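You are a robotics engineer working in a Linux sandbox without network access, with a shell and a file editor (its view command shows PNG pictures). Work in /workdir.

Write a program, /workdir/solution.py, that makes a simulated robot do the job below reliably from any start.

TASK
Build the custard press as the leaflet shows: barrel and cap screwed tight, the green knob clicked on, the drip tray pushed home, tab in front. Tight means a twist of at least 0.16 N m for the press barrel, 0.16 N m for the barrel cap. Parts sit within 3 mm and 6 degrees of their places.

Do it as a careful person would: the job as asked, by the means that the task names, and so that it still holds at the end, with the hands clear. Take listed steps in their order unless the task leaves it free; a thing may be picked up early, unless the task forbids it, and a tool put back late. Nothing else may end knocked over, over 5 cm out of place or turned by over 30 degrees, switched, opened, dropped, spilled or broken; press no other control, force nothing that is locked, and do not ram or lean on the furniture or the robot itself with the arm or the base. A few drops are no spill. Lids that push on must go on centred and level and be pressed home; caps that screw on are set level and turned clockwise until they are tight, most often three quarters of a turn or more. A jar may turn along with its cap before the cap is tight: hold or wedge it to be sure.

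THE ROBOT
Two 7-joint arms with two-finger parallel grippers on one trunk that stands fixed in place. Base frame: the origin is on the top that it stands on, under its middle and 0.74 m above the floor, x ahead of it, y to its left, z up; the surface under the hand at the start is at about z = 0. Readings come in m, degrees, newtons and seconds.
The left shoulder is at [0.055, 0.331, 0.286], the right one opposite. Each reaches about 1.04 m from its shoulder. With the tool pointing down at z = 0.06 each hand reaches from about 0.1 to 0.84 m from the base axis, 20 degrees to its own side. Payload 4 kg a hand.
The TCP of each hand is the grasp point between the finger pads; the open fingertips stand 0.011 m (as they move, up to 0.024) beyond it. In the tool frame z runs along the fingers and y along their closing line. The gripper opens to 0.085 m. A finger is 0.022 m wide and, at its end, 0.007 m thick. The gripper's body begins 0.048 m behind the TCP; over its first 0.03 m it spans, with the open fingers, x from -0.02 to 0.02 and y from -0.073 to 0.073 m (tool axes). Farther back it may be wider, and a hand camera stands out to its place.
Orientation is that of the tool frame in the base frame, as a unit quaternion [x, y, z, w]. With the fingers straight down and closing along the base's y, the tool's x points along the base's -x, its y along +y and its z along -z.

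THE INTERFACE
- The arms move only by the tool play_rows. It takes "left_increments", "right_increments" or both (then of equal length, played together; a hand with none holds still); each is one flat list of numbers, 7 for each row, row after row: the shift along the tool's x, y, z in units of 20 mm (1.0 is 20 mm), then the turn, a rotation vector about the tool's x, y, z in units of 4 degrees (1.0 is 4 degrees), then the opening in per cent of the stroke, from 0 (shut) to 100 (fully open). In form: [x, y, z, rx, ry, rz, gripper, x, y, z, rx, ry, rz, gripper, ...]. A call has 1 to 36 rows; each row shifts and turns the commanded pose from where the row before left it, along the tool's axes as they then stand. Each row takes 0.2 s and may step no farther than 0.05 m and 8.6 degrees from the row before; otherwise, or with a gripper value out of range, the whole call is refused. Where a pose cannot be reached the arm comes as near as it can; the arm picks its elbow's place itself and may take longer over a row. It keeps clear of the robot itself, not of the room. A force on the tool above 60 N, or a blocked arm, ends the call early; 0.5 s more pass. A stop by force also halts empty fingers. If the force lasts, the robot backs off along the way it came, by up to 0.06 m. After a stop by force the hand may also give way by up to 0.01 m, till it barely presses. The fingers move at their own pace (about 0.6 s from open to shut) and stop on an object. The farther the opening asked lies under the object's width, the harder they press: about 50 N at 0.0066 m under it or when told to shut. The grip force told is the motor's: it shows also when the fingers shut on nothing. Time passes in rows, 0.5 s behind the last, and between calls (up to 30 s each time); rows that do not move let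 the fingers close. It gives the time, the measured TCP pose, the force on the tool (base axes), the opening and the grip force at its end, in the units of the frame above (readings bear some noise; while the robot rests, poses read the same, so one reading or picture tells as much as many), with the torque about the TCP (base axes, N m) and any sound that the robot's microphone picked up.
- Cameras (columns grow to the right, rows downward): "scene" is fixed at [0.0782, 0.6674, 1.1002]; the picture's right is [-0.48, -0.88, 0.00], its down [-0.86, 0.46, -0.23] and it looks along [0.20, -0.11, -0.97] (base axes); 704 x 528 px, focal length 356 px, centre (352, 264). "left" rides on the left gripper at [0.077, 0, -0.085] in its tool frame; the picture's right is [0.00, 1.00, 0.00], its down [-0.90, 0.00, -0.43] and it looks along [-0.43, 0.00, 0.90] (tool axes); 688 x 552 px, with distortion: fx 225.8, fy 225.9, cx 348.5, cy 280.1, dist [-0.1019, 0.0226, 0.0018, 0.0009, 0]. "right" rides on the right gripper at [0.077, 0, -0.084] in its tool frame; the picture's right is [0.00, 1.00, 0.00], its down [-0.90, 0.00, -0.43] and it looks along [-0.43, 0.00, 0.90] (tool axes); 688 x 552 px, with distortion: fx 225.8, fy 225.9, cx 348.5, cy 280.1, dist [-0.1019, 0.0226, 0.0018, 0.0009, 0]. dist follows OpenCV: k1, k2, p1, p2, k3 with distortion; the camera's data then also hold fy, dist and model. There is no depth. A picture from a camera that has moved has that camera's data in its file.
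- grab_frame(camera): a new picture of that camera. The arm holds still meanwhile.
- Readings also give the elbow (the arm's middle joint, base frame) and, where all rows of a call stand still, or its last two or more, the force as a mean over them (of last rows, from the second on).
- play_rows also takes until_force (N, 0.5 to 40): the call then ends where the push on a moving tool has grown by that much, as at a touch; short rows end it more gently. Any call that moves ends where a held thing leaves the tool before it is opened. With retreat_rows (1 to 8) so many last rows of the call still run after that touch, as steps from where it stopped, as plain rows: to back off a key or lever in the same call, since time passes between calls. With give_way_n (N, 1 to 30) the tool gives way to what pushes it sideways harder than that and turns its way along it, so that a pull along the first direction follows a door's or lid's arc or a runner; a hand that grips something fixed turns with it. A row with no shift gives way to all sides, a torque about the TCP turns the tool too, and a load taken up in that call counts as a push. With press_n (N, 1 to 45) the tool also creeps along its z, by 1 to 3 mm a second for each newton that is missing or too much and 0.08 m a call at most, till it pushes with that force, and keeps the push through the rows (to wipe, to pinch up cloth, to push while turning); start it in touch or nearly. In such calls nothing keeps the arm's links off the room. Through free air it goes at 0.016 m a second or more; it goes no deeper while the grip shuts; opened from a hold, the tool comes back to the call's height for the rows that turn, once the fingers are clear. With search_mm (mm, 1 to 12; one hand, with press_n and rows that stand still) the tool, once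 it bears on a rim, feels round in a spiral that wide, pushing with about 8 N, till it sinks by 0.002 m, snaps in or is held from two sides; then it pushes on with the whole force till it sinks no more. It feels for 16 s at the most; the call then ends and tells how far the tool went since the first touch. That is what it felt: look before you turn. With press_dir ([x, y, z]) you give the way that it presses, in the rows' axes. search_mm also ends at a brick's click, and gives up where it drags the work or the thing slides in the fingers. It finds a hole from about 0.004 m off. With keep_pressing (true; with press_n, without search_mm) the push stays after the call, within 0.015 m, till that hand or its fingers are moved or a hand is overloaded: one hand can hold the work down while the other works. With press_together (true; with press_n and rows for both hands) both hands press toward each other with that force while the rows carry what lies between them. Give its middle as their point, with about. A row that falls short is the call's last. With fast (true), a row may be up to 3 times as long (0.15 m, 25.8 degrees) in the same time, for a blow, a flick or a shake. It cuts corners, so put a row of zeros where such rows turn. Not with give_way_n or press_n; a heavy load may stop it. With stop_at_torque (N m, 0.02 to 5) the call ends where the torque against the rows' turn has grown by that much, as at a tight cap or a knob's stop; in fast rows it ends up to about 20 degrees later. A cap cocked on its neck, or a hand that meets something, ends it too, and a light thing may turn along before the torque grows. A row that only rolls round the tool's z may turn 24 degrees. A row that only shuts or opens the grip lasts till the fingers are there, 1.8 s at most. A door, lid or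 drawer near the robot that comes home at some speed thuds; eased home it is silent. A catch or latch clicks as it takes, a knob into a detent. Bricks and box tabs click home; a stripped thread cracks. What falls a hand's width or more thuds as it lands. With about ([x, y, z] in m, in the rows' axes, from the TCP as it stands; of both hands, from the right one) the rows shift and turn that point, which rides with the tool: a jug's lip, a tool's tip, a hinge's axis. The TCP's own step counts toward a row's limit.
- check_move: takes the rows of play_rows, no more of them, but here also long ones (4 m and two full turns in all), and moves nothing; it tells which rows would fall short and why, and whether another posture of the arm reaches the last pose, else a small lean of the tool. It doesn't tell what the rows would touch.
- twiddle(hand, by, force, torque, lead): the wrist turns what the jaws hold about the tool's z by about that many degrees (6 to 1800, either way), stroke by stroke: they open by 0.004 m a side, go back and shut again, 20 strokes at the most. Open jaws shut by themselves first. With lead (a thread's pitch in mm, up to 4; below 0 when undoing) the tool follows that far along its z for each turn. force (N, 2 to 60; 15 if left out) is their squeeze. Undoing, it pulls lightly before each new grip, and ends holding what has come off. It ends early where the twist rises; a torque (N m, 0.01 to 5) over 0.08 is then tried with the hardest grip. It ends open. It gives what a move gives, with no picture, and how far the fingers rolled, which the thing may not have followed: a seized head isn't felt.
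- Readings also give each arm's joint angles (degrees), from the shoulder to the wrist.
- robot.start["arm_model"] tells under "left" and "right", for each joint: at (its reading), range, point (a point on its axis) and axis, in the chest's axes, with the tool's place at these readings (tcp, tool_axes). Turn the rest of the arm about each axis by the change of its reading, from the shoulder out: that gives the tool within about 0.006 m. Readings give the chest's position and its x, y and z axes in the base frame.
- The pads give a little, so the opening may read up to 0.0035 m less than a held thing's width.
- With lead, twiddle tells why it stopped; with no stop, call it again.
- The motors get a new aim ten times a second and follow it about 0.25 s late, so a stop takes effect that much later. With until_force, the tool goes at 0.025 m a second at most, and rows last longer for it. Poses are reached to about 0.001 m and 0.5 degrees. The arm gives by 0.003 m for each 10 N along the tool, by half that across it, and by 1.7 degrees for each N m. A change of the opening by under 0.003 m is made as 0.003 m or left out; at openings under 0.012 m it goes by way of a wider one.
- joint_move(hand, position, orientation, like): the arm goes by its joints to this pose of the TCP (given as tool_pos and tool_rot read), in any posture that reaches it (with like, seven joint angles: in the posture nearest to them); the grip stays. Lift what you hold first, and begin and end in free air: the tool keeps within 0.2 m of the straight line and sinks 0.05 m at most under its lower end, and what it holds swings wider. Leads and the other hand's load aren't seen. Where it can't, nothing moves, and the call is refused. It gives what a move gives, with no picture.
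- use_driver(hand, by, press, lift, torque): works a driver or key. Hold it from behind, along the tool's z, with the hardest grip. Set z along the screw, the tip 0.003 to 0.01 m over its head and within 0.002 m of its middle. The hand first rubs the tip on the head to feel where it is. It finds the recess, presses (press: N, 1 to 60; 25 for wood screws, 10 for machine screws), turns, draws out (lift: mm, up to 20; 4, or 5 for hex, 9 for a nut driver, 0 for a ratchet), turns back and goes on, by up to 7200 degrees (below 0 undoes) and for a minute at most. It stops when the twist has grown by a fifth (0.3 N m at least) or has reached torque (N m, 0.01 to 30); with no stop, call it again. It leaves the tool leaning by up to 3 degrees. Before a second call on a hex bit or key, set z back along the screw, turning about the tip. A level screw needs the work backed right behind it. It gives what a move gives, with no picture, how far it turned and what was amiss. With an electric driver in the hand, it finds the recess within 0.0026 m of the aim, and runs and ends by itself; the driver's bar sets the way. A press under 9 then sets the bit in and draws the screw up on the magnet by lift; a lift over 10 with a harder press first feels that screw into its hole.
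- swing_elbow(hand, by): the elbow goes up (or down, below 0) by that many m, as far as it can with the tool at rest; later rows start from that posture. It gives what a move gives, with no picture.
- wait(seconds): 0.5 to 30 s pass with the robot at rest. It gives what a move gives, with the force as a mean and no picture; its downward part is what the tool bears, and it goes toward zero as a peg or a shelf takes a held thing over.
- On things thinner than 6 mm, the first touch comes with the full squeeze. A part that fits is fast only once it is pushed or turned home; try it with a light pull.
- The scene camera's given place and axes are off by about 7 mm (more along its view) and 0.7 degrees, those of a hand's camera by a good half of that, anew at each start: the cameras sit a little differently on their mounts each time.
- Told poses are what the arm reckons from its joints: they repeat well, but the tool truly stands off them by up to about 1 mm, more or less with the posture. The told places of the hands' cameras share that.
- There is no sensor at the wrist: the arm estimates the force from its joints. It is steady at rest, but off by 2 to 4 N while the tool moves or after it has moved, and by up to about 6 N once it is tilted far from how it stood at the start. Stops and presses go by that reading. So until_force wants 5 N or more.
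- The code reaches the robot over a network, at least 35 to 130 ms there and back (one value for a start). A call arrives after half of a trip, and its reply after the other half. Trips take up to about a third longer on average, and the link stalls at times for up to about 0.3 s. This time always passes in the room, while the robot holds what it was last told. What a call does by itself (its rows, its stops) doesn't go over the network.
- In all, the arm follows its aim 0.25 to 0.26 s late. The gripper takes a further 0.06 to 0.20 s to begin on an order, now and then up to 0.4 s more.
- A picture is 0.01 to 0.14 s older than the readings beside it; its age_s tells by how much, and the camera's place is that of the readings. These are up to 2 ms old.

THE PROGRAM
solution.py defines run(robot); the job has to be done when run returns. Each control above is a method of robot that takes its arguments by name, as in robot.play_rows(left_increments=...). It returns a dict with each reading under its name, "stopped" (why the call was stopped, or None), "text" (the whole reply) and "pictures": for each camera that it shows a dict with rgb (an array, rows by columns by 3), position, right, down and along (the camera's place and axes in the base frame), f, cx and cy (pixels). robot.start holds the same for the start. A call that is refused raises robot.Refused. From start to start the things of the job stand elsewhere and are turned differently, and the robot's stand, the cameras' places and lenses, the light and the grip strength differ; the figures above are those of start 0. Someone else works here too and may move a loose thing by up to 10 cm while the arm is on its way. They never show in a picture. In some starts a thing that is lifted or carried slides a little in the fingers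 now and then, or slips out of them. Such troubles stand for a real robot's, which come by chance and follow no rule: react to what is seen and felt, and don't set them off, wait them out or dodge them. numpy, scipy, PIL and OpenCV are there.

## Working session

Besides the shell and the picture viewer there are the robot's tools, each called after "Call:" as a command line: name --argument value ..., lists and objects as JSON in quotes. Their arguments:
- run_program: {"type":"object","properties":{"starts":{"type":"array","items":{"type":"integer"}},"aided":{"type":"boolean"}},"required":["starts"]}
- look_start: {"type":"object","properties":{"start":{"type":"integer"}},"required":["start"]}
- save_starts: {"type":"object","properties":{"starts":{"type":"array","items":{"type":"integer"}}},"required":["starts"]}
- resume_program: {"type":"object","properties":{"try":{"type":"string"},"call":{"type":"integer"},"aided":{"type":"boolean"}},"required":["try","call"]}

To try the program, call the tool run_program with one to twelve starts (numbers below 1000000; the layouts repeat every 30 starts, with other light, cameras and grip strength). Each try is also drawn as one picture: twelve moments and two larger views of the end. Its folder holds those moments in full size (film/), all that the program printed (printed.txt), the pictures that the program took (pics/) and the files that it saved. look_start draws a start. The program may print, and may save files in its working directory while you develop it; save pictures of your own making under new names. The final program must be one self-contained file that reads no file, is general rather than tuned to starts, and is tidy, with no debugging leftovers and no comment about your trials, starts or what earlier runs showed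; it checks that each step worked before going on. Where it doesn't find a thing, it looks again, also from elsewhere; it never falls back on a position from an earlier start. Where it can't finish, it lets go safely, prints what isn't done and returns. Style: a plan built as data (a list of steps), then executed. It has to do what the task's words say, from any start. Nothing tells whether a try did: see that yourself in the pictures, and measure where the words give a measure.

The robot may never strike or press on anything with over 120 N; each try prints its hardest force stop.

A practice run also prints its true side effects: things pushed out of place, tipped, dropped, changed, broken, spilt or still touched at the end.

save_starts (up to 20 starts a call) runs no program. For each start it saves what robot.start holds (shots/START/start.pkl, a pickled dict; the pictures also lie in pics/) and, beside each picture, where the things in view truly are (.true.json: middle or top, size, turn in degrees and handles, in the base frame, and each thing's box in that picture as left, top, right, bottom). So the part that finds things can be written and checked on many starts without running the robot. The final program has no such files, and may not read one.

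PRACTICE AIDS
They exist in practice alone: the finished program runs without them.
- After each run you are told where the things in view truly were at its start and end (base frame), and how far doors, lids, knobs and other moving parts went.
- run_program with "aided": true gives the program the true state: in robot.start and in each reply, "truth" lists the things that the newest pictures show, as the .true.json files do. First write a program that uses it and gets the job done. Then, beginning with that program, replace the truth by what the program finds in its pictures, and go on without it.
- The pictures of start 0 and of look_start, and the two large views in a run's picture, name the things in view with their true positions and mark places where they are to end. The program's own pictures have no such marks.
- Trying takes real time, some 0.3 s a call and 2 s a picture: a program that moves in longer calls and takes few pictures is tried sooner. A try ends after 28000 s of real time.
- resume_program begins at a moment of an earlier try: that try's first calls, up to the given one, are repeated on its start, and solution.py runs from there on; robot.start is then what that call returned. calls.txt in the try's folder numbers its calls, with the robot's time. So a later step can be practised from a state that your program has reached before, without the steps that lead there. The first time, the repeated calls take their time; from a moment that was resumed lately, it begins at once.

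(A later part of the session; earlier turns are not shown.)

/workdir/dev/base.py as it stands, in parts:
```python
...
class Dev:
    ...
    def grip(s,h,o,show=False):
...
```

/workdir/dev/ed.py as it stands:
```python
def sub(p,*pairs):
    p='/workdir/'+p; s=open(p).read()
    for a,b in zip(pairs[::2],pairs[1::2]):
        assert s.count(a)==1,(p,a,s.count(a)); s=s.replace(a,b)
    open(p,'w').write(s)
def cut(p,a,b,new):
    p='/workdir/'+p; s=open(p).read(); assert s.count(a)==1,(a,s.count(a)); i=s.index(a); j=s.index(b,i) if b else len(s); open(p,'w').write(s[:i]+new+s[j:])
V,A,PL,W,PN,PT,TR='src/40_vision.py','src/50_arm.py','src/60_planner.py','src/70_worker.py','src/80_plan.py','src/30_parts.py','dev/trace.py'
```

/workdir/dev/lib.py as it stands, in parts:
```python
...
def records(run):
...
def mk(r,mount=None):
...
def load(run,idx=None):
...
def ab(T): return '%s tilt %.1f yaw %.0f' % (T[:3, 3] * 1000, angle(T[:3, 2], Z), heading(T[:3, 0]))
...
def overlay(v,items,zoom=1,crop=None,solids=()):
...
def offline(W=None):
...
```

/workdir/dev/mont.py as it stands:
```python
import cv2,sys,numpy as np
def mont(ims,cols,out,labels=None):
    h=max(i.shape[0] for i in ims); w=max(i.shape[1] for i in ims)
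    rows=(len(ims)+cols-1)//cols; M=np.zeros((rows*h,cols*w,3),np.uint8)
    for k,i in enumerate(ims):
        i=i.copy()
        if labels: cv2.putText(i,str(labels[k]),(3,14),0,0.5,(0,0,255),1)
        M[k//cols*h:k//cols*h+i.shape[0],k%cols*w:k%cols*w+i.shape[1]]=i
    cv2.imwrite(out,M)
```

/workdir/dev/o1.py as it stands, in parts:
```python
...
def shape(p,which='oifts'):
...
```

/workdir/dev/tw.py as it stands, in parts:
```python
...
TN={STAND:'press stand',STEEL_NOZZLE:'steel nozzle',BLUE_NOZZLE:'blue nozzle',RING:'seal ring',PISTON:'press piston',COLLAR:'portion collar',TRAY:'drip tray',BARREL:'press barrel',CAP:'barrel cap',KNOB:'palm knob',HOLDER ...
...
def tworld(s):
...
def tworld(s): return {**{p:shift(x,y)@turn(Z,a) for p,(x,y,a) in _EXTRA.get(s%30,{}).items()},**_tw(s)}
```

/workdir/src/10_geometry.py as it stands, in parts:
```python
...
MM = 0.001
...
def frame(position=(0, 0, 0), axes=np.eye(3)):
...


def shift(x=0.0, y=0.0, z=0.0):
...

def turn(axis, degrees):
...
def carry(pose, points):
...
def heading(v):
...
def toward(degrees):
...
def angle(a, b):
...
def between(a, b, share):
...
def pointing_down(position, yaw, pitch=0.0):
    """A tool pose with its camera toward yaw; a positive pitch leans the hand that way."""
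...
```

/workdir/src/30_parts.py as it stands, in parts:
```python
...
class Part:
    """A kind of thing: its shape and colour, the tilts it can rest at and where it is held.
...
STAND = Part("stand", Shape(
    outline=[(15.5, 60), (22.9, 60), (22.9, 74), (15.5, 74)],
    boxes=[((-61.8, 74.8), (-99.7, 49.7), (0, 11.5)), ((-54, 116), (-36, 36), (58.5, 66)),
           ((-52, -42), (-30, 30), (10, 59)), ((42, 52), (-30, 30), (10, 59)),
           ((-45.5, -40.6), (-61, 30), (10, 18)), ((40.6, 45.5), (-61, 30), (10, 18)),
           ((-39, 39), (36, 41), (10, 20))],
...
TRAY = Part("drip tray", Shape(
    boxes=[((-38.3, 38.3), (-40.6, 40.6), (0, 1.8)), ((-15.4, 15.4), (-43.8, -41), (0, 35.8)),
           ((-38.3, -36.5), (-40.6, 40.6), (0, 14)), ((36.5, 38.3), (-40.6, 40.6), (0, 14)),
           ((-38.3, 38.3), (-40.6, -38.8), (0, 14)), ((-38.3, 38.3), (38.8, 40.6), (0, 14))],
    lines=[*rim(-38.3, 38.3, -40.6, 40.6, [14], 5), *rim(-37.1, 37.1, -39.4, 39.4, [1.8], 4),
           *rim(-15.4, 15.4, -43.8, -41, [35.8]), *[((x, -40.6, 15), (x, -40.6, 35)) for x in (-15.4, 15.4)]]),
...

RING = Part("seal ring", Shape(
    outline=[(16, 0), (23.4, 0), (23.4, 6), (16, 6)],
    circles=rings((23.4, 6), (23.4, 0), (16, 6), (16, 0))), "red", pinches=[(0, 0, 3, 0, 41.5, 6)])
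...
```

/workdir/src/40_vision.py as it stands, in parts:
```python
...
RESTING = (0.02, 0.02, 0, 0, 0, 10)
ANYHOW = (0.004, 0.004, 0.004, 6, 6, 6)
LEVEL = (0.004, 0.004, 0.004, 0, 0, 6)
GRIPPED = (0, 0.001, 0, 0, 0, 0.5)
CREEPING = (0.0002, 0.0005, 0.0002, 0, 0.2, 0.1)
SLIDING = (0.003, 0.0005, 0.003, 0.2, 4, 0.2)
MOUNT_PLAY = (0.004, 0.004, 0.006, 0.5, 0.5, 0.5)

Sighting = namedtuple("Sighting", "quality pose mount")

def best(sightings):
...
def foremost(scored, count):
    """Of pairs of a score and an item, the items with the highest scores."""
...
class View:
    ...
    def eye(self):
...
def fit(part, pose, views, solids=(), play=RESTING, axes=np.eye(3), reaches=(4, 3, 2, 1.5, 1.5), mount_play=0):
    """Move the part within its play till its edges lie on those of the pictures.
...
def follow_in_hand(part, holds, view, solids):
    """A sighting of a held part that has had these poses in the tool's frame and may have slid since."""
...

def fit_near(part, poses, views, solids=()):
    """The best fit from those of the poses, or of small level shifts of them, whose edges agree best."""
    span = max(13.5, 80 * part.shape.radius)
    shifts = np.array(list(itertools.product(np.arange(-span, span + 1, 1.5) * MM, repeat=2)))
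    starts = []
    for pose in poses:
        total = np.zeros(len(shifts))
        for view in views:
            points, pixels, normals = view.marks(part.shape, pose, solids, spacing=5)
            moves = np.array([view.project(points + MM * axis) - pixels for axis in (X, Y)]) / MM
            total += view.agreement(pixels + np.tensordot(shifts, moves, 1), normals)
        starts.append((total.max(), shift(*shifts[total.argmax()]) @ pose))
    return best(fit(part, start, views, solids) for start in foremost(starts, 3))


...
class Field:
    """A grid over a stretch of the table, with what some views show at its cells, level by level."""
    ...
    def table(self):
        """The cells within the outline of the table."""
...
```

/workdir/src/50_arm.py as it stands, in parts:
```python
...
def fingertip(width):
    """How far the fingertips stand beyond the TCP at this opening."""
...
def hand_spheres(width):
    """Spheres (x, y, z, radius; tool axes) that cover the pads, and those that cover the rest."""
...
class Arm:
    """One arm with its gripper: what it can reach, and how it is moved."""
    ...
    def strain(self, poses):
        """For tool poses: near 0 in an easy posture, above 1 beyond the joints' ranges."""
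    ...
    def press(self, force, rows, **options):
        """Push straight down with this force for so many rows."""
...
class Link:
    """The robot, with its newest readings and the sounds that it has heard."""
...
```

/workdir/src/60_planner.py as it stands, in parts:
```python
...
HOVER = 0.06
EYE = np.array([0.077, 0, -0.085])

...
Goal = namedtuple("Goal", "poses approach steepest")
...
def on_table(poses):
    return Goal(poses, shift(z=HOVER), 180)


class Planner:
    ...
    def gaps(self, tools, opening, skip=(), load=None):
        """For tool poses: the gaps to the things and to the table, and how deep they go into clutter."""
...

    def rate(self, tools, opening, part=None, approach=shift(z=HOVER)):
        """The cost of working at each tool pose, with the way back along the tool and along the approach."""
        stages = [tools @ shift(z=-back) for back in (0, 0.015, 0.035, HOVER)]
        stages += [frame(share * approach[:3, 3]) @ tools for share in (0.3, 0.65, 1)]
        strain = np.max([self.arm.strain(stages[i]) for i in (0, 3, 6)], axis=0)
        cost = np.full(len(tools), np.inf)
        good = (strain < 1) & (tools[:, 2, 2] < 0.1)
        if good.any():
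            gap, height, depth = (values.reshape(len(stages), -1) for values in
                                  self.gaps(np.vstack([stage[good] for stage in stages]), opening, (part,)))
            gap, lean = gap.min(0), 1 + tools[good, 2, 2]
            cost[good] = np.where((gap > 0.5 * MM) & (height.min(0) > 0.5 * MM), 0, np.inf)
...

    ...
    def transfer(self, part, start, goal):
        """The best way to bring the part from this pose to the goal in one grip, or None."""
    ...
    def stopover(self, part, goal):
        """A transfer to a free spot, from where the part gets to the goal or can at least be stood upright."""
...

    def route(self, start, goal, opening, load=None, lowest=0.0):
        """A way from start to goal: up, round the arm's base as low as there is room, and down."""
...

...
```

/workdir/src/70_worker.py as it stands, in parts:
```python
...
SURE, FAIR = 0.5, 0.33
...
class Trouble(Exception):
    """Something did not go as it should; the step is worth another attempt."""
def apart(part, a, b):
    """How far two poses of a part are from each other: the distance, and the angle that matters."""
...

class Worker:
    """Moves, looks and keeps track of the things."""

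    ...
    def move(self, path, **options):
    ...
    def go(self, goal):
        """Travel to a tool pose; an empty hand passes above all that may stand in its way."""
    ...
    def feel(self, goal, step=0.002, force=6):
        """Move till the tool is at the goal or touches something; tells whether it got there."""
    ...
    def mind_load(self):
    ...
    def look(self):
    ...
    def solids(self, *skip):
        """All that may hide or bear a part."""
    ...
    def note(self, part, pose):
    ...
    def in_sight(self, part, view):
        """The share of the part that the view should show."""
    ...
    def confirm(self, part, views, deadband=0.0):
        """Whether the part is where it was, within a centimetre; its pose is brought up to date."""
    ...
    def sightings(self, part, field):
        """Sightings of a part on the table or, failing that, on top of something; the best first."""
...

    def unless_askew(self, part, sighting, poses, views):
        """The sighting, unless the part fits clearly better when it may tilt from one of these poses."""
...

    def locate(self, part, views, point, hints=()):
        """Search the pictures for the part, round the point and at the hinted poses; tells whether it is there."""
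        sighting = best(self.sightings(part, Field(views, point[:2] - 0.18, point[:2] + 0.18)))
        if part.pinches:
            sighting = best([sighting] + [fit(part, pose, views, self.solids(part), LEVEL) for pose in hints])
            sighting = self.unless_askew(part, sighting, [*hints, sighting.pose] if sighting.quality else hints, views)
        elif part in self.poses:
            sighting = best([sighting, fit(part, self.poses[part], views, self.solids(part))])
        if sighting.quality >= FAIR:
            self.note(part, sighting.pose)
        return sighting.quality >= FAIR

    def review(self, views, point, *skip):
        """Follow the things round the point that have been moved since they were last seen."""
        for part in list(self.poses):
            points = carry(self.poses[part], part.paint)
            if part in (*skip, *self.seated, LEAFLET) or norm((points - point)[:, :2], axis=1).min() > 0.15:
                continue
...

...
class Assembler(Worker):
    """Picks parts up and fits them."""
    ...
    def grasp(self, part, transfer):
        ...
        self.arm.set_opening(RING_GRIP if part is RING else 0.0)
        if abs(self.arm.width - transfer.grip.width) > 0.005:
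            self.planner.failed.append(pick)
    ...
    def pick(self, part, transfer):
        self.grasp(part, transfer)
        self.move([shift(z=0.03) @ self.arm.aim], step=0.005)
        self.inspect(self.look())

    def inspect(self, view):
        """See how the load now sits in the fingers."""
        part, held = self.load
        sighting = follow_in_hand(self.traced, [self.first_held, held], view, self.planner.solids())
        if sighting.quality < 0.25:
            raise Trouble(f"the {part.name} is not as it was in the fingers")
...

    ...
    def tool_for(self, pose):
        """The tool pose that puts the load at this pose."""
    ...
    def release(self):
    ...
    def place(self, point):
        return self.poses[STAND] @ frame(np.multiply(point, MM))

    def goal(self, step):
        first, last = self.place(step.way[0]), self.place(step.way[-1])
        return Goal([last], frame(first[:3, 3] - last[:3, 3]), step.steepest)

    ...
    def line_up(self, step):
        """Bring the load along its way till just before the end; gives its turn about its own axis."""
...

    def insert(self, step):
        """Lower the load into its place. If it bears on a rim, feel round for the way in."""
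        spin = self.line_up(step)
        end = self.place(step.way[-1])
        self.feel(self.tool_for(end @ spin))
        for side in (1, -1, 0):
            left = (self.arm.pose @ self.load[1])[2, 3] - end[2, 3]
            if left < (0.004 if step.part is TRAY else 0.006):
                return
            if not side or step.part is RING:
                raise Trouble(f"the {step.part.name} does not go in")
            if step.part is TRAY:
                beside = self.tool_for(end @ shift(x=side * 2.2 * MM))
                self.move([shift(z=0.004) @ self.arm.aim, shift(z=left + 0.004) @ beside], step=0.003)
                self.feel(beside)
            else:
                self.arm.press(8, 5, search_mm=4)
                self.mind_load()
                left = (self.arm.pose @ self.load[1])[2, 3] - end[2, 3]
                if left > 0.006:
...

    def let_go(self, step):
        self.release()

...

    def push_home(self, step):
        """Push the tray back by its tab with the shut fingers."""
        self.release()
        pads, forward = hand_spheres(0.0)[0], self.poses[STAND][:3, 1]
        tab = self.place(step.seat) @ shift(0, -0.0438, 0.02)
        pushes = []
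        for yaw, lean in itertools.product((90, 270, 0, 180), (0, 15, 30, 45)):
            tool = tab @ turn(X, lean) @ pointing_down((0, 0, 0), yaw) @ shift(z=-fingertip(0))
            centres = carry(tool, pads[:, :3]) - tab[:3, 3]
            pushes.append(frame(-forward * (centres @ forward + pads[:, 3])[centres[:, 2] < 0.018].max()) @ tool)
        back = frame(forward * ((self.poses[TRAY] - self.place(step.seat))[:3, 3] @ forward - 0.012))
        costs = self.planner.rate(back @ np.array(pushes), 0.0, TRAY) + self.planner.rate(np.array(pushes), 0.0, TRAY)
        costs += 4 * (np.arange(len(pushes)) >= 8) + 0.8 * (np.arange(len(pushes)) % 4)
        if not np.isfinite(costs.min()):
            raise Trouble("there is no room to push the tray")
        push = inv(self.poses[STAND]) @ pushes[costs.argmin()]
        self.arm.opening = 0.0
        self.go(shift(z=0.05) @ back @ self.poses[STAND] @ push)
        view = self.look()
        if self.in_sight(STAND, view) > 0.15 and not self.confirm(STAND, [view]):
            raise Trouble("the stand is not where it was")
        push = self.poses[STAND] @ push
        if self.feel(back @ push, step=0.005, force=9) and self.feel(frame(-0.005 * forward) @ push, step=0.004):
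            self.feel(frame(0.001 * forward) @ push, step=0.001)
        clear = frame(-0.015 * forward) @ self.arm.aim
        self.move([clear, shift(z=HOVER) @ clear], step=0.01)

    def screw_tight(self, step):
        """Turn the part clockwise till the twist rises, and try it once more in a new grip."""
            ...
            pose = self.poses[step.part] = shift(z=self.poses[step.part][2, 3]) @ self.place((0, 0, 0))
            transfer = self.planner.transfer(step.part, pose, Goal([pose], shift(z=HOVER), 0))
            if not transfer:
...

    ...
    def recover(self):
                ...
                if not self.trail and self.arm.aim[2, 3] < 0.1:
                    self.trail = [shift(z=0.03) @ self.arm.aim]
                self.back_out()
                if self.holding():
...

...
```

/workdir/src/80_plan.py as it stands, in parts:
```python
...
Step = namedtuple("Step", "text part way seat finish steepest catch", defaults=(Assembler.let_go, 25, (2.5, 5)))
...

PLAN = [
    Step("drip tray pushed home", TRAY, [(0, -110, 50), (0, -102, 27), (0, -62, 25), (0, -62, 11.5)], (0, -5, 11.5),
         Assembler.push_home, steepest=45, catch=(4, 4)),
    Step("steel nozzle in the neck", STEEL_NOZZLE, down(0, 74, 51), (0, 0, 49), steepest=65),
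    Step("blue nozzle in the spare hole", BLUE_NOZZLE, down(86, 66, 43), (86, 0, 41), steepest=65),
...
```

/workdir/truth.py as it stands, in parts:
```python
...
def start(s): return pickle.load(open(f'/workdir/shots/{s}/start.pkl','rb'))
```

View /workdir/v/a.png

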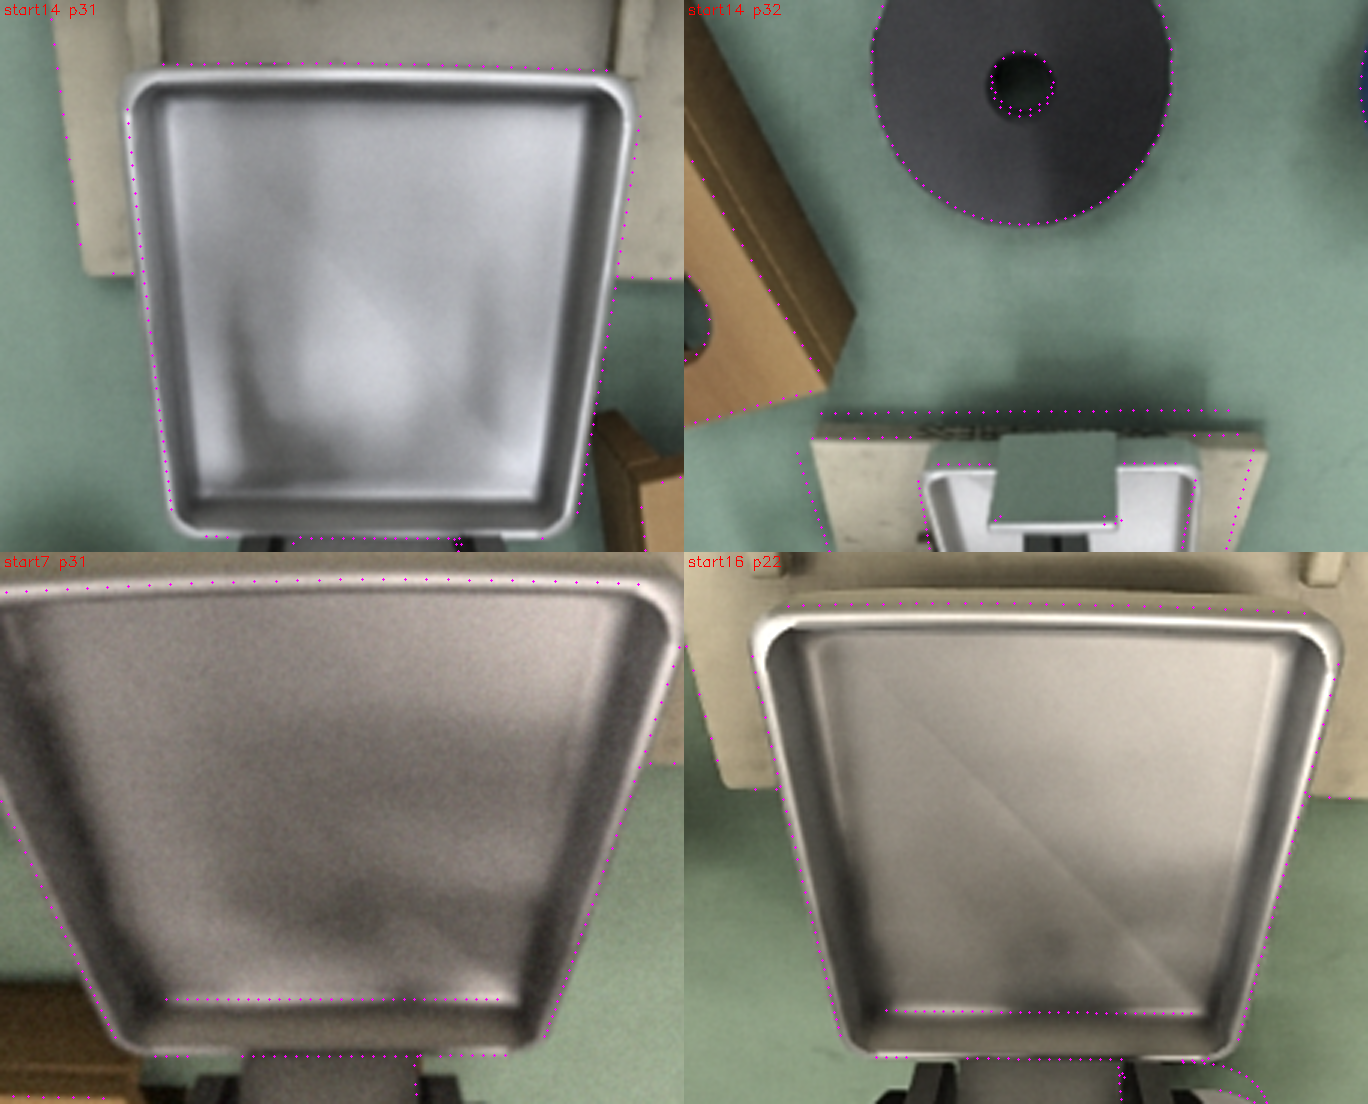

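```bash
cd /workdir && cat > /tmp/e.py <<'E'
exec(open('/workdir/dev/ed.py').read())
sub(PL,'''    def route(self''','''    def push(self, face, stroke):
        """The best pose for the shut fingers at the end of a push on an upright face along its y, or None."""
        pads, tools, costs = hand_spheres(0.0)[0], [], []
        for yaw, back, side in itertools.product(range(0, 360, 30), range(0, 50, 12), range(-45, 46, 15)):
            tool = turn(Y, side) @ turn(X, back) @ pointing_down((0, 0, 0), yaw) @ shift(z=-fingertip(0))
            centres = carry(tool, pads[:, :3])
            tools.append(face @ shift(y=-(centres[:, 1] + pads[:, 3])[centres[:, 2] < 0.018].max()) @ tool)
            costs.append((back + 1.5 * abs(side)) / 20 + (yaw % 180 != 90) + (yaw % 90 != 0))
        for share in (0, 0.5, 1):
            costs = costs + self.rate(frame(-share * stroke * face[:3, 1]) @ np.array(tools), 0.0, TRAY)
        return tools[costs.argmin()] if np.isfinite(costs.min()) else None

    def route(self''')
sub(W,'''        return self.poses[STAND] @ frame(np.multiply(point, MM))
''','''        return self.poses[STAND] @ frame(np.multiply(point[:3], MM)) @ turn(Y, sum(point[3:]))
''')
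cut(W,'    def insert(self','    def let_go','''    def insert(self, step):
        """Lower the load into its place. If it bears on a rim, feel round for the way in."""
        spin = self.line_up(step)
        end = self.place(step.way[-1])

        def left():
            return (self.arm.pose @ self.load[1])[2, 3] - end[2, 3]

        self.feel(self.tool_for(end @ spin))
        for _ in range(0 if step.part in (TRAY, RING) else 2):
            if left() > 0.006:
                self.arm.press(8, 5, search_mm=4)
                self.mind_load()
            if left() > 0.006:
                self.feel(shift(z=-left()) @ self.arm.aim)
        if left() > 0.006:
            raise Trouble(f"the {step.part.name} does not go in")

''')
cut(W,'    def push_home(self','    def screw_tight','''    def push_home(self, step):
        """Slide the tray in as far as the hand has room, then push it the rest of the way with the shut fingers."""
        if self.load:
            tools = np.array([self.tool_for(self.place(point) @ shift(z=MM))
                              for point in np.linspace(step.way[-1], step.seat, 15)])
            free = np.isfinite(self.planner.rate(tools, self.arm.width + 0.02, TRAY, np.eye(4))).cumprod().sum()
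            self.feel(tools[max(free - 2, 0)], step=0.004, force=10)
            self.release()
        seat = self.place(step.seat)
        stroke = 0.01 - (inv(seat) @ self.poses[TRAY])[1, 3]
        push = self.planner.push(seat @ TAB_FACE, stroke)
        if push is None:
            raise Trouble("there is no room to push the tray")

        def short_by(distance):
            return self.place(step.seat) @ shift(y=-distance) @ inv(seat) @ push

        self.arm.opening = 0.0
        self.go(shift(z=0.05) @ short_by(stroke))
        view = self.look()
        if self.in_sight(STAND, view) > 0.15 and not self.confirm(STAND, [view]):
            raise Trouble("the stand is not where it was")
        if self.feel(short_by(stroke), step=0.005, force=9) and self.feel(short_by(0.005), step=0.004):
            self.feel(short_by(-MM), step=0.001)
        clear = frame(-0.008 * seat[:3, 1]) @ self.arm.aim
        self.move([clear, clear @ shift(z=-HOVER)], step=0.01)

''')
sub(PT,'''
RING = Part(''','''TAB_FACE = shift(0, -43.8 * MM, 20 * MM)

RING = Part(''')
cut(PN,'    Step("drip tray','    Step("steel','''    Step("drip tray pushed home", TRAY, TRAY_WAY, (0, -5, 11.5), Assembler.push_home, steepest=45, catch=(3, 3)),
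''')
sub(PN,'PLAN = [','''# The tray goes down between the rails with one side first, and is laid against that rail.
TRAY_WAY = [(0, -92, 66), (0, -80, 36), (2.5, -74, 34, -7), (2.5, -74, 17.5, -7), (-1.4, -74, 17.5, -7), (-1.4, -74, 12)]
PLAN = [''')
sub(V,'CREEPING = (0.0002, 0.0005,','CREEPING = (0.0002, 0.0002,')
E
python /tmp/e.py && cat > dev/p3.py <<'E'
exec(open('/workdir/dev/lib.py').read())
class R: start=_tr.start(3)
L=Arm(Link(R),'left')
class NoC:
    def depth(s,c,r): return np.zeros(c.shape[:-2])
step=PLAN[0]
for s in map(int,sys.argv[1:]):
    w=offline(); w.poses.update(tworld(s)); w.arm=w.planner.arm=L; P=w.planner; P.clutter=NoC(); t0=time.time()
    goal=w.goal(step); t=P.transfer(TRAY,w.poses[TRAY],goal); txt='direct %.1f'%t.cost if t else 'no direct'
    if not t or t.cost>9:
        so=P.stopover(TRAY,goal); txt+=' stop %s'%(so and round(so.cost,1))
        if so and (not t or so.cost+3<t.cost): w.poses[TRAY]=so.target; t=P.transfer(TRAY,so.target,goal)
    if not t: print(s,txt); continue
    hold=t.grip.pose; pts=np.linspace(step.way[-1],step.seat,15)
    tools=np.array([w.place(p)@shift(z=MM)@hold for p in pts])
    free=np.isfinite(P.rate(tools,t.grip.width+0.02,TRAY,np.eye(4))).cumprod().sum(); y=pts[max(free-2,0)][1]
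    way=np.array([w.place(p)@hold for p in step.way]); g=P.gaps(way,t.grip.width,(TRAY,))[0].min()
    seat=w.place(step.seat); res=[]
    for yy in (y,-74):
        p=P.push(seat@TAB_FACE,0.01+(-5-yy)*MM)
        res.append('none' if p is None else '%s yaw %.0f c%.1f'%(np.round(np.degrees(np.arcsin((inv(seat)@p)[:2,2]))),heading((inv(seat)@p)[:3,0]),P.rate(p[None],0.,TRAY)[0]))
    print(s,txt,'w%.0f lean %.0f'%(t.grip.width*1000,angle(hold[:3,2],-Z)),'way strain %.2f gap %.0f'%(L.strain(way).max(),g*1000),'to %.0f'%y,'| push',*res,'t%.0f'%(time.time()-t0))
E
nproc; seq 0 29 | xargs -n 15 -P 2 python dev/p3.py | sort -n
```

```text
2
0 direct 1.6 w31 lean 0 way strain 0.09 gap 23 to -15 | push [ 0. -0.] yaw 90 c0.9 [ 0. -0.] yaw 90 c0.9 t1
1 no direct stop 6.0 w4 lean 25 way strain 0.62 gap 20 to -40 | push [-29.  12.] yaw -96 c0.3 [-29.  12.] yaw -96 c0.3 t5
2 direct 3.3 w31 lean 5 way strain 0.69 gap 17 to -10 | push [-0. 12.] yaw -90 c0.0 [45.  0.] yaw -90 c2.1 t1
3 direct 2.2 w31 lean 25 way strain 0.00 gap 15 to -35 | push [ 0. -0.] yaw 90 c0.9 [ 0. -0.] yaw 90 c0.9 t1
4 direct 7.8 w4 lean 45 way strain 0.00 gap 9 to -49 | push [-0.  0.] yaw -90 c0.9 [-0. -0.] yaw -0 c1.6 t1
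5 direct 4.2 w31 lean 15 way strain 0.17 gap 21 to -25 | push [-0. 12.] yaw -90 c0.1 [-0. 12.] yaw -90 c0.1 t1
6 direct 10.0 stop 8.9 w31 lean 15 way strain 0.87 gap 5 to -74 | push [-15.  12.] yaw -93 c1.0 [-15.  12.] yaw -93 c1.0 t5
7 direct 6.7 w4 lean 35 way strain 1.48 gap 14 to -69 | push [45. -0.] yaw 90 c2.1 [45. -0.] yaw 90 c2.1 t0
8 direct 5.8 w4 lean 45 way strain 0.00 gap 19 to -49 | push [15. 12.] yaw 93 c0.1 [15. 12.] yaw -87 c0.1 t1
9 direct 2.9 w31 lean 25 way strain 0.67 gap 15 to -35 | push [-0.  0.] yaw -90 c0.9 [ 0. -0.] yaw 0 c1.6 t1
10 no direct stop 4.4 w31 lean 0 way strain 0.41 gap 23 to -15 | push [-0. 12.] yaw -90 c0.0 [-0. 12.] yaw -90 c0.0 t3
11 direct 2.5 w31 lean 25 way strain 0.41 gap 15 to -35 | push [-0. 12.] yaw -90 c0.0 [-0. 12.] yaw -90 c0.0 t1
12 direct 2.5 w31 lean 25 way strain 0.39 gap 15 to -35 | push [-0. 12.] yaw -90 c0.0 [-0. 12.] yaw -90 c0.0 t1
13 direct 0.5 w31 lean 0 way strain 0.42 gap 23 to -15 | push [ 0. -0.] yaw 90 c1.0 [15. -0.] yaw 90 c1.5 t1
14 no direct stop 3.7 w31 lean 0 way strain 0.86 gap 23 to -15 | push [-0. 12.] yaw -90 c0.0 [-0. 12.] yaw -90 c0.0 t3
15 direct 1.1 w31 lean 0 way strain 0.60 gap 23 to -15 | push [-0. 12.] yaw -90 c0.0 [-0. 12.] yaw -90 c0.0 t1
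16 direct 1.7 w31 lean 15 way strain 0.00 gap 21 to -25 | push [15.  0.] yaw 90 c1.5 [15.  0.] yaw 90 c1.5 t1
17 direct 2.2 w31 lean 25 way strain 0.00 gap 15 to -35 | push [15. 12.] yaw 93 c0.1 [15. 12.] yaw 93 c0.1 t1
18 direct 4.2 w4 lean 25 way strain 0.00 gap 20 to -40 | push [ 0. -0.] yaw 90 c0.9 [ 0. -0.] yaw 90 c0.9 t1
19 direct 0.2 w31 lean 0 way strain 0.22 gap 23 to -15 | push [ 0. 12.] yaw 90 c0.2 [-0. 12.] yaw -90 c0.2 t1
20 direct 5.7 w4 lean 45 way strain 0.01 gap 19 to -49 | push [-0.  0.] yaw -90 c0.9 [0. 0.] yaw 180 c1.6 t1
21 direct 1.9 w31 lean 15 way strain 0.57 gap 21 to -25 | push [-0. 12.] yaw -90 c0.0 [-0. 12.] yaw -90 c0.0 t1
22 direct 2.6 w31 lean 25 way strain 1.35 gap 15 to -35 | push [-15.  12.] yaw -93 c0.1 [-15.  12.] yaw -93 c0.1 t1
23 direct 0.5 w31 lean 0 way strain 0.09 gap 21 to -15 | push [0. 0.] yaw 90 c0.9 none t1
24 direct 1.5 w31 lean 5 way strain 0.29 gap 22 to -15 | push [ 0. -0.] yaw 90 c1.1 [15. -0.] yaw 90 c1.5 t1
25 direct 5.1 w4 lean 5 way strain 0.00 gap 3 to -30 | push [ 0. -0.] yaw 0 c1.6 none t1
26 direct 2.4 w31 lean 25 way strain 0.00 gap 15 to -35 | push [-0. 12.] yaw -90 c0.1 [-0. 12.] yaw -90 c0.1 t1
27 direct 4.3 w4 lean 35 way strain 0.00 gap 20 to -40 | push [15. -0.] yaw 90 c1.5 [15. -0.] yaw 90 c1.5 t1
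28 direct 2.4 w31 lean 25 way strain 0.95 gap 15 to -35 | push [-0.  0.] yaw -90 c0.9 [-0. -0.] yaw -0 c1.6 t1
29 direct 10.9 stop 3.4 w4 lean 0 way strain 0.29 gap 21 to -30 | push [-0. 12.] yaw -90 c0.0 [-0. 12.] yaw -90 c0.0 t4
```

```bash
cd /workdir && cat > /tmp/e.py <<'E'
exec(open('/workdir/dev/ed.py').read())
sub(PL,'''    return Goal(poses, shift(z=HOVER), 180)''','''    return Goal(poses, FROM_ABOVE, 180)''',
'''EYE = np''','''FROM_ABOVE = [shift(z=share * HOVER) for share in (0.3, 0.65, 1)]
EYE = np''',
'approach=shift(z=HOVER)):','approach=FROM_ABOVE):',
'''        stages = [tools @ shift(z=-back) for back in (0, 0.015, 0.035, HOVER)]
        stages += [frame(share * approach[:3, 3]) @ tools for share in (0.3, 0.65, 1)]
        strain = np.max([self.arm.strain(stages[i]) for i in (0, 3, 6)], axis=0)
''','''        stages = [tools @ shift(z=-back) for back in (0, 0.015, 0.035, HOVER)] + [move @ tools for move in approach]
        strain = self.arm.strain(np.array(stages)).max(0)
''')
sub(W,'''        first, last = self.place(step.way[0]), self.place(step.way[-1])
        return Goal([last], frame(first[:3, 3] - last[:3, 3]), step.steepest)''','''        *way, end = map(self.place, step.way)
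        return Goal([end], [pose @ inv(end) for pose in (*way, between(way[-1], end, 0.5))], step.steepest)''',
'TRAY, np.eye(4))).cumprod()','TRAY, [])).cumprod()',
'Goal([pose], shift(z=HOVER), 0)','Goal([pose], FROM_ABOVE, 0)',
'''        self.move([shift(z=0.03) @ self.arm.aim], step=0.005)
        self.inspect(self.look())
''','''        self.lift()
        self.inspect(self.look())

    def lift(self):
        """Lift the load a little. The tray is first drawn out from under the stand's deck."""
        (part, held), stand, path = self.load, self.poses[STAND], [shift(z=0.007) @ self.arm.aim]
        x, y, z = carry(inv(stand) @ self.arm.aim @ held, part.shape.skin).T
        under = (abs(x) < 0.045) & (abs(y) < 0.045) & (z < 0.04)
        if part is TRAY and under.any():
            path.append(frame(-(y[under].max() + 0.048) * stand[:3, 1]) @ path[0])
        self.move([*path, shift(z=0.023) @ path[-1]], step=0.005)
''',
'''                    self.trail = [shift(z=0.03) @ self.arm.aim]
''','''                    self.lift()
''',
'if abs(self.arm.width - transfer.grip.width) > 0.005:','if abs(self.arm.width - transfer.grip.width) > min(0.005, 0.6 * transfer.grip.width):',
'''        part, held = self.load
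        sighting = follow_in_hand(self.traced, [self.first_held, held], view, self.planner.solids())
        if sighting.quality < 0.25:''','''        part, held = self.load
        sighting = follow_in_hand(self.traced, [self.first_held, held], view, self.planner.solids())
        if sighting.quality < 0.25 or self.arm.width < 0.002:''')
sub(V,'def fit_near(part, poses, views, solids=()):','def fit_near(part, poses, views, solids=(), **options):',
'return best(fit(part, start, views, solids) for start in foremost(starts, 3))','''return best(fit(part, start, views, solids, **options) for start in foremost(starts, 3))


def leaning(part, pose):
    """The pose tilted in various ways, with the part's lowest point on the table."""
    middle = frame(carry(pose, part.shape.middle))
    for way, tilt in itertools.product(range(0, 360, 30), (8, 16, 25)):
        tilted = middle @ turn(toward(way), tilt) @ inv(middle) @ pose
        yield shift(z=-carry(tilted, part.shape.skin)[:, 2].min()) @ tilted''')
E
python /tmp/e.py && cat > dev/t6.py <<'E'
# t6.py run part pics pics ... : locate offline, compare with the truth
exec(open('/workdir/dev/lib.py').read())
run,name=sys.argv[1:3]; part=next(p for p in TN if p.name.startswith(name)); R=records(run); ims=[]
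for g in sys.argv[3:]:
    idx=[int(k)-1 for k in g.split(',')]; vs=[mk(R[i]) for i in idx]
    w=offline(); w.poses.update({p:T for p,T in vs[-1].poses.items() if p is not part})
    t=R[idx[-1]]['truth']; t=t.get('things',[]) if isinstance(t,dict) else t or []
    t=next((x for x in t if x['name']==TN[part]),None)
    pt=np.array(t['centre']) if t else carry(vs[-1].poses[part],part.shape.middle)
    t0=time.time(); S=w.sightings(part,Field(vs,pt[:2]-.18,pt[:2]+.18)); t1=time.time()
    L=[fit_near(part,list(leaning(part,s.pose)),vs,w.solids(part),play=ANYHOW,reaches=(6,4,3,2,1.5,1.5)) for s in S[:1]]
    print(g,'truth',t and (np.array(t['centre'])*1000,t['tilt'],t['yaw']),'t %.1f %.1f'%(t1-t0,time.time()-t1))
    for s in S[:2]+L: print('   %.2f'%s.quality,carry(s.pose,part.shape.middle)*1000,ab(s.pose))
    b=best(S+L)
    ims+=[cv2.resize(overlay(v,[(part,b.pose)],2,40,w.solids(part)),(330,330)) for v in vs]
mont(ims,4,'/workdir/v/a.png',['']*len(ims))
E
python dev/t6.py 023_start21 drip 21,22 28,29 35,36 39,40 51,52 15,16
```

```text
21,22 truth (array([371., 104.,  26.]), 10, -5.0) t 4.1 0.9
   0.40 [373.8 106.7  30.9] [373.8 108.3  13. ] tilt 0.0 yaw -0
   0.09 [452.2 176.2  83.9] [452.  177.8  66. ] tilt 0.0 yaw 7
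   0.84 [371.8 104.5  22.7] [371.8 108.7   5.2] tilt 8.5 yaw -5
28,29 truth (array([372., 116.,  28.]), 13, -1.0) t 6.2 0.9
   0.53 [374.9 119.2  30.9] [374.9 120.8  13. ] tilt 0.0 yaw -2
   0.21 [360.8 224.2  83.9] [362.4 224.4  66. ] tilt 0.0 yaw -82
   0.72 [372.3 117.3  23.9] [371.9 123.    6.9] tilt 13.4 yaw -1
35,36 truth (array([370., 123.,  30.]), 17, 4.0) t 7.0 0.9
   0.47 [370.8 126.7  30.9] [370.7 128.3  13. ] tilt 0.0 yaw 2
   0.27 [348.8 262.3  30.9] [350.4 262.5  13. ] tilt 0.0 yaw -82
   0.74 [370.3 123.7  25.7] [369.8 130.5   9.1] tilt 17.1 yaw 4
39,40 truth (array([370., 123.,  30.]), 17, 4.0) t 4.5 1.1
   0.32 [372.4 125.9  30.9] [372.2 127.5  13. ] tilt 0.0 yaw 6
   0.14 [367.  146.   83.9] [368.6 146.2  66. ] tilt 0.0 yaw -85
   0.69 [372.2 123.6  28.9] [371.4 130.2  12.3] tilt 16.7 yaw 4
51,52 truth (array([370., 123.,  30.]), 17, 4.0) t 4.7 1.0
   0.44 [371.6 126.5  30.9] [371.4 128.1  13. ] tilt 0.0 yaw 5
   0.27 [352.6 238.5  30.9] [351.  238.3  13. ] tilt 0.0 yaw 98
   0.65 [372.1 123.2  26.8] [371.5 129.8  10.1] tilt 16.3 yaw 4
15,16 truth (array([247., 144.,  18.]), 0, -89.0) t 1.1 0.9
   0.72 [247.9 143.3  17.9] [249.5 143.4   0. ] tilt 0.0 yaw -89
   0.74 [247.8 143.2  17.2] [249.3 142.9  -0.7] tilt 0.9 yaw -89
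```

View /workdir/v/a.png

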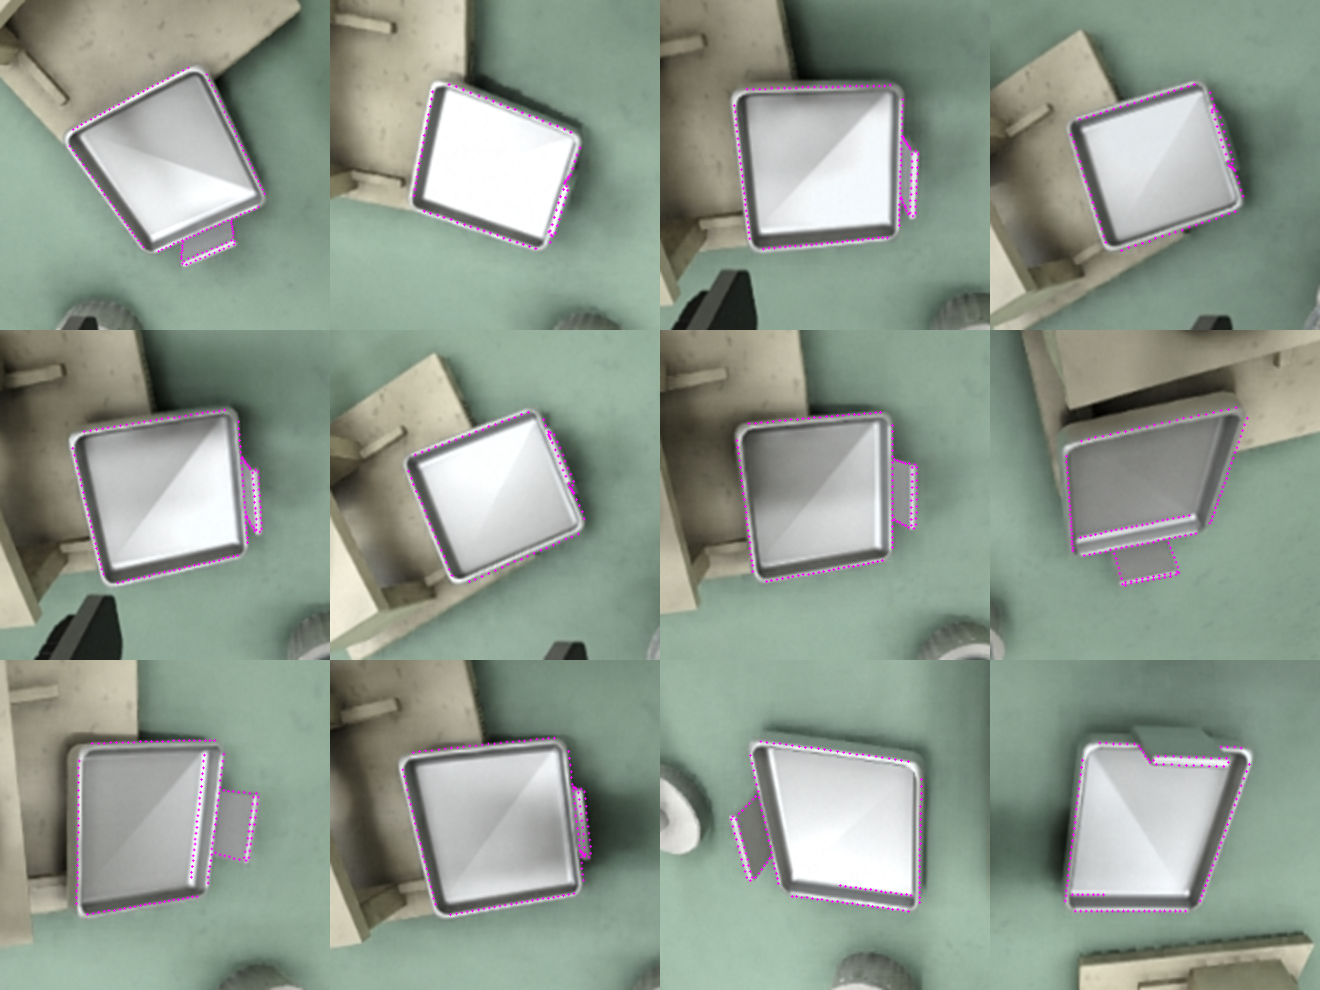

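```bash
cd /workdir && cat > /tmp/e.py <<'E'
exec(open('/workdir/dev/ed.py').read())
cut(W,'    def unless_askew','    def review','''    def locate(self, part, views, point, hints=()):
        """Search the pictures for the part, round the point and at the hinted poses; tells whether it is there."""
        sighting, solids = best(self.sightings(part, Field(views, point[:2] - 0.18, point[:2] + 0.18))), self.solids(part)
        if part.pinches:
            askew = [fit(part, pose, views, solids, **FREELY) for pose in hints]
            if sighting.quality:
                askew += [fit(part, sighting.pose, views, solids, **FREELY),
                          fit_near(part, leaning(part, sighting.pose), views, solids, **FREELY)]
            level = [fit(part, pose, views, solids, LEVEL) for pose in hints]
            sighting = unless_askew(part, best([sighting, *level]), best(askew))
        elif part in self.poses:
            sighting = best([sighting, fit(part, self.poses[part], views, solids)])
        if sighting.quality >= FAIR:
            self.note(part, sighting.pose)
        return sighting.quality >= FAIR

''')
sub(W,'''class Worker:''','''def unless_askew(part, sighting, askew):
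    """The sighting, unless a tilted one fits clearly better and lies clearly elsewhere."""
    if askew.quality <= sighting.quality + 0.1:
        return sighting
    if sighting.quality < FAIR:
        return askew
    distance, turned = apart(part, sighting.pose, askew.pose)
    return askew if distance > 3 * MM or turned > 4 else sighting


class Worker:''',
'''        seat = self.place(step.seat)
        sighting = self.unless_askew(part, fit(part, seat, views, self.solids(part), LEVEL), [seat], views)
''','''        seat, solids = self.place(step.seat), self.solids(part)
        sighting = unless_askew(part, fit(part, seat, views, solids, LEVEL), fit(part, seat, views, solids, **FREELY))
''')
sub(V,'ANYHOW = (0.004, 0.004, 0.004, 6, 6, 6)\n','','MOUNT_PLAY = (0.004, 0.004, 0.006, 0.5, 0.5, 0.5)\n','''MOUNT_PLAY = (0.004, 0.004, 0.006, 0.5, 0.5, 0.5)
FREELY = {"play": (0.004, 0.004, 0.004, 6, 6, 6), "reaches": (6, 4, 3, 2, 1.5, 1.5)}
''')
E
python /tmp/e.py; grep -n ANYHOW src/*.py; sed -i 's/play=ANYHOW,reaches=(6,4,3,2,1.5,1.5)/**FREELY/' dev/t6.py
awk '$1>=103 && $1<=141' runs/023_start21/joints.txt | cut -c1-100; grep -n "joint" runs/023_*/log.txt | grep -v "allow a turn" | cut -c1-250
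```

```text
104 play_rows [ 62  13  50 134 -44  45 -59] [288.7 138.4 156.1] w 85.2 F [ 0.2 -0.3 -1.4] 
106 play_rows [ 10 -42  50 119  41  85 -59] [ 60.1 613.6 310.2] w 85.2 F [-0.2 -0.3 -1.2] 
108 play_rows [ 33 -34  51 118  36  78 -49] [211.9 570.6 310.7] w 85.2 F [-0.7  0.5 -1.1] 
110 play_rows [ 54 -28  50 118  29  72 -39] [315.7 452.8 310.6] w 85.2 F [-1.2 -0.9  0.7] 
112 play_rows [ 73 -21  46 118  22  67 -28] [342.6 298.7 310.2] w 85.2 F [-1.2 -0.1  0.4] 
114 play_rows [ 88 -16  36 118  14  64 -18] [283.5 154.  310. ] w 85.2 F [-0.8 -1.6  1.3] 
116 play_rows [103 -14  25 118   9  63 -11] [156.5  62.4 310. ] w 85.2 F [ 0.4 -0.9 -0.7] 
118 play_rows [122 -11  77 108  11  75  77] [305.5 156.7 310.2] w 85.2 F [-1.4  1.  -0.8] 
120 play_rows [ 90 -20  75 108  20  78  65] [359.1 355.1 311.2] w 85.2 F [-0.1  0.2 -1. ] 
122 play_rows [ 56 -27  72 108  26  82  56] [272.4 541.1 312. ] w 85.2 F [-0.2  0.7 -0.7] 
124 play_rows [ 21 -34  70 108  31  86  47] [ 87.5 627.9 311.3] w 85.2 F [-0.6 -0.2 -2.2] 
126 play_rows [152 -20 119 129  26  44 -51] [324.3 208.2 148.5] w 85.2 F [-2.1  0.6 -1.5] 
128 play_rows [ 175  -56   90  113   59   77 -105] [325.5  48.7 148.7] w 85.2 F [-1.   0.8 -1.9] 
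130 play_rows [ 165  -46  112  111   51   60 -172] [412.6 127.1 119.1] w 19.6 F [-0.9 -0.5 -2. ] 
132 play_rows [ 165  -46  112  111   51   60 -171] [412.8 127.  119.2] w 19.6 F [-0.9  0.1 -1.6] 
133 play_rows [ 170  -50  121  114   57   52 -176] [412.5 127.3  59. ] w 19.6 F [-0.6 -0.1 -0.4] 
135 play_rows [ 170  -50  121  114   57   52 -176] [412.8 127.4  59.3] w 32.4 F [-0.5 -0.2 -0.3] 
136 play_rows [ 166  -44  114  112   49   58 -170] [412.2 127.2 119.1] w 32.4 F [-2.5 -0.2 -0.9] 
137 play_rows [ 165  -44  100  115   49   66 -146] [357.4 105.  159.7] w 85.2 F [-0.5  0.9 -1.3] 
139 play_rows [175 -64  90  96  48  88 -86] [340.7  39.6 170.7] w 85.2 F [ 0.3  0.7 -2.7] 
140 play_rows [176 -64  90  96  48  88 -85] [341.4  40.4 169.6] w 85.2 F [ 0.6  0.3 -2.6] 
141 play_rows [176 -64  90  96  48  88 -85] [341.4  40.6 169.6] w 85.2 F [ 0.5  0.3 -2.6] 
runs/023_start21/log.txt:91:[139 p55 290s c97]      . play_rows {} ['left hand out of reach, approached as far as the arm can: row 11 (row 11: joint 1 at its end (1 is at the shoulder); short by 0.003 m and 4.0 degrees)'] F [ 0.3  0.7 -2.7]
runs/023_start21/log.txt:92:[140 p55 290s c97]      . play_rows {} ['left hand out of reach, approached as far as the arm can: row 1 (row 1: joint 1 at its end (1 is at the shoulder); short by 0.003 m and 3.0 degrees)'] F [ 0.6  0.3 -2.6]
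runs/023_start27/log.txt:181:[398 p131 712s c151]      . play_rows {} ['left hand out of reach, approached as far as the arm can: row 7 (row 7: joint 1 at its end (1 is at the shoulder); short by 0.008 m and 7.0 degrees)'] F [-0.7  0.3  3.8]
```

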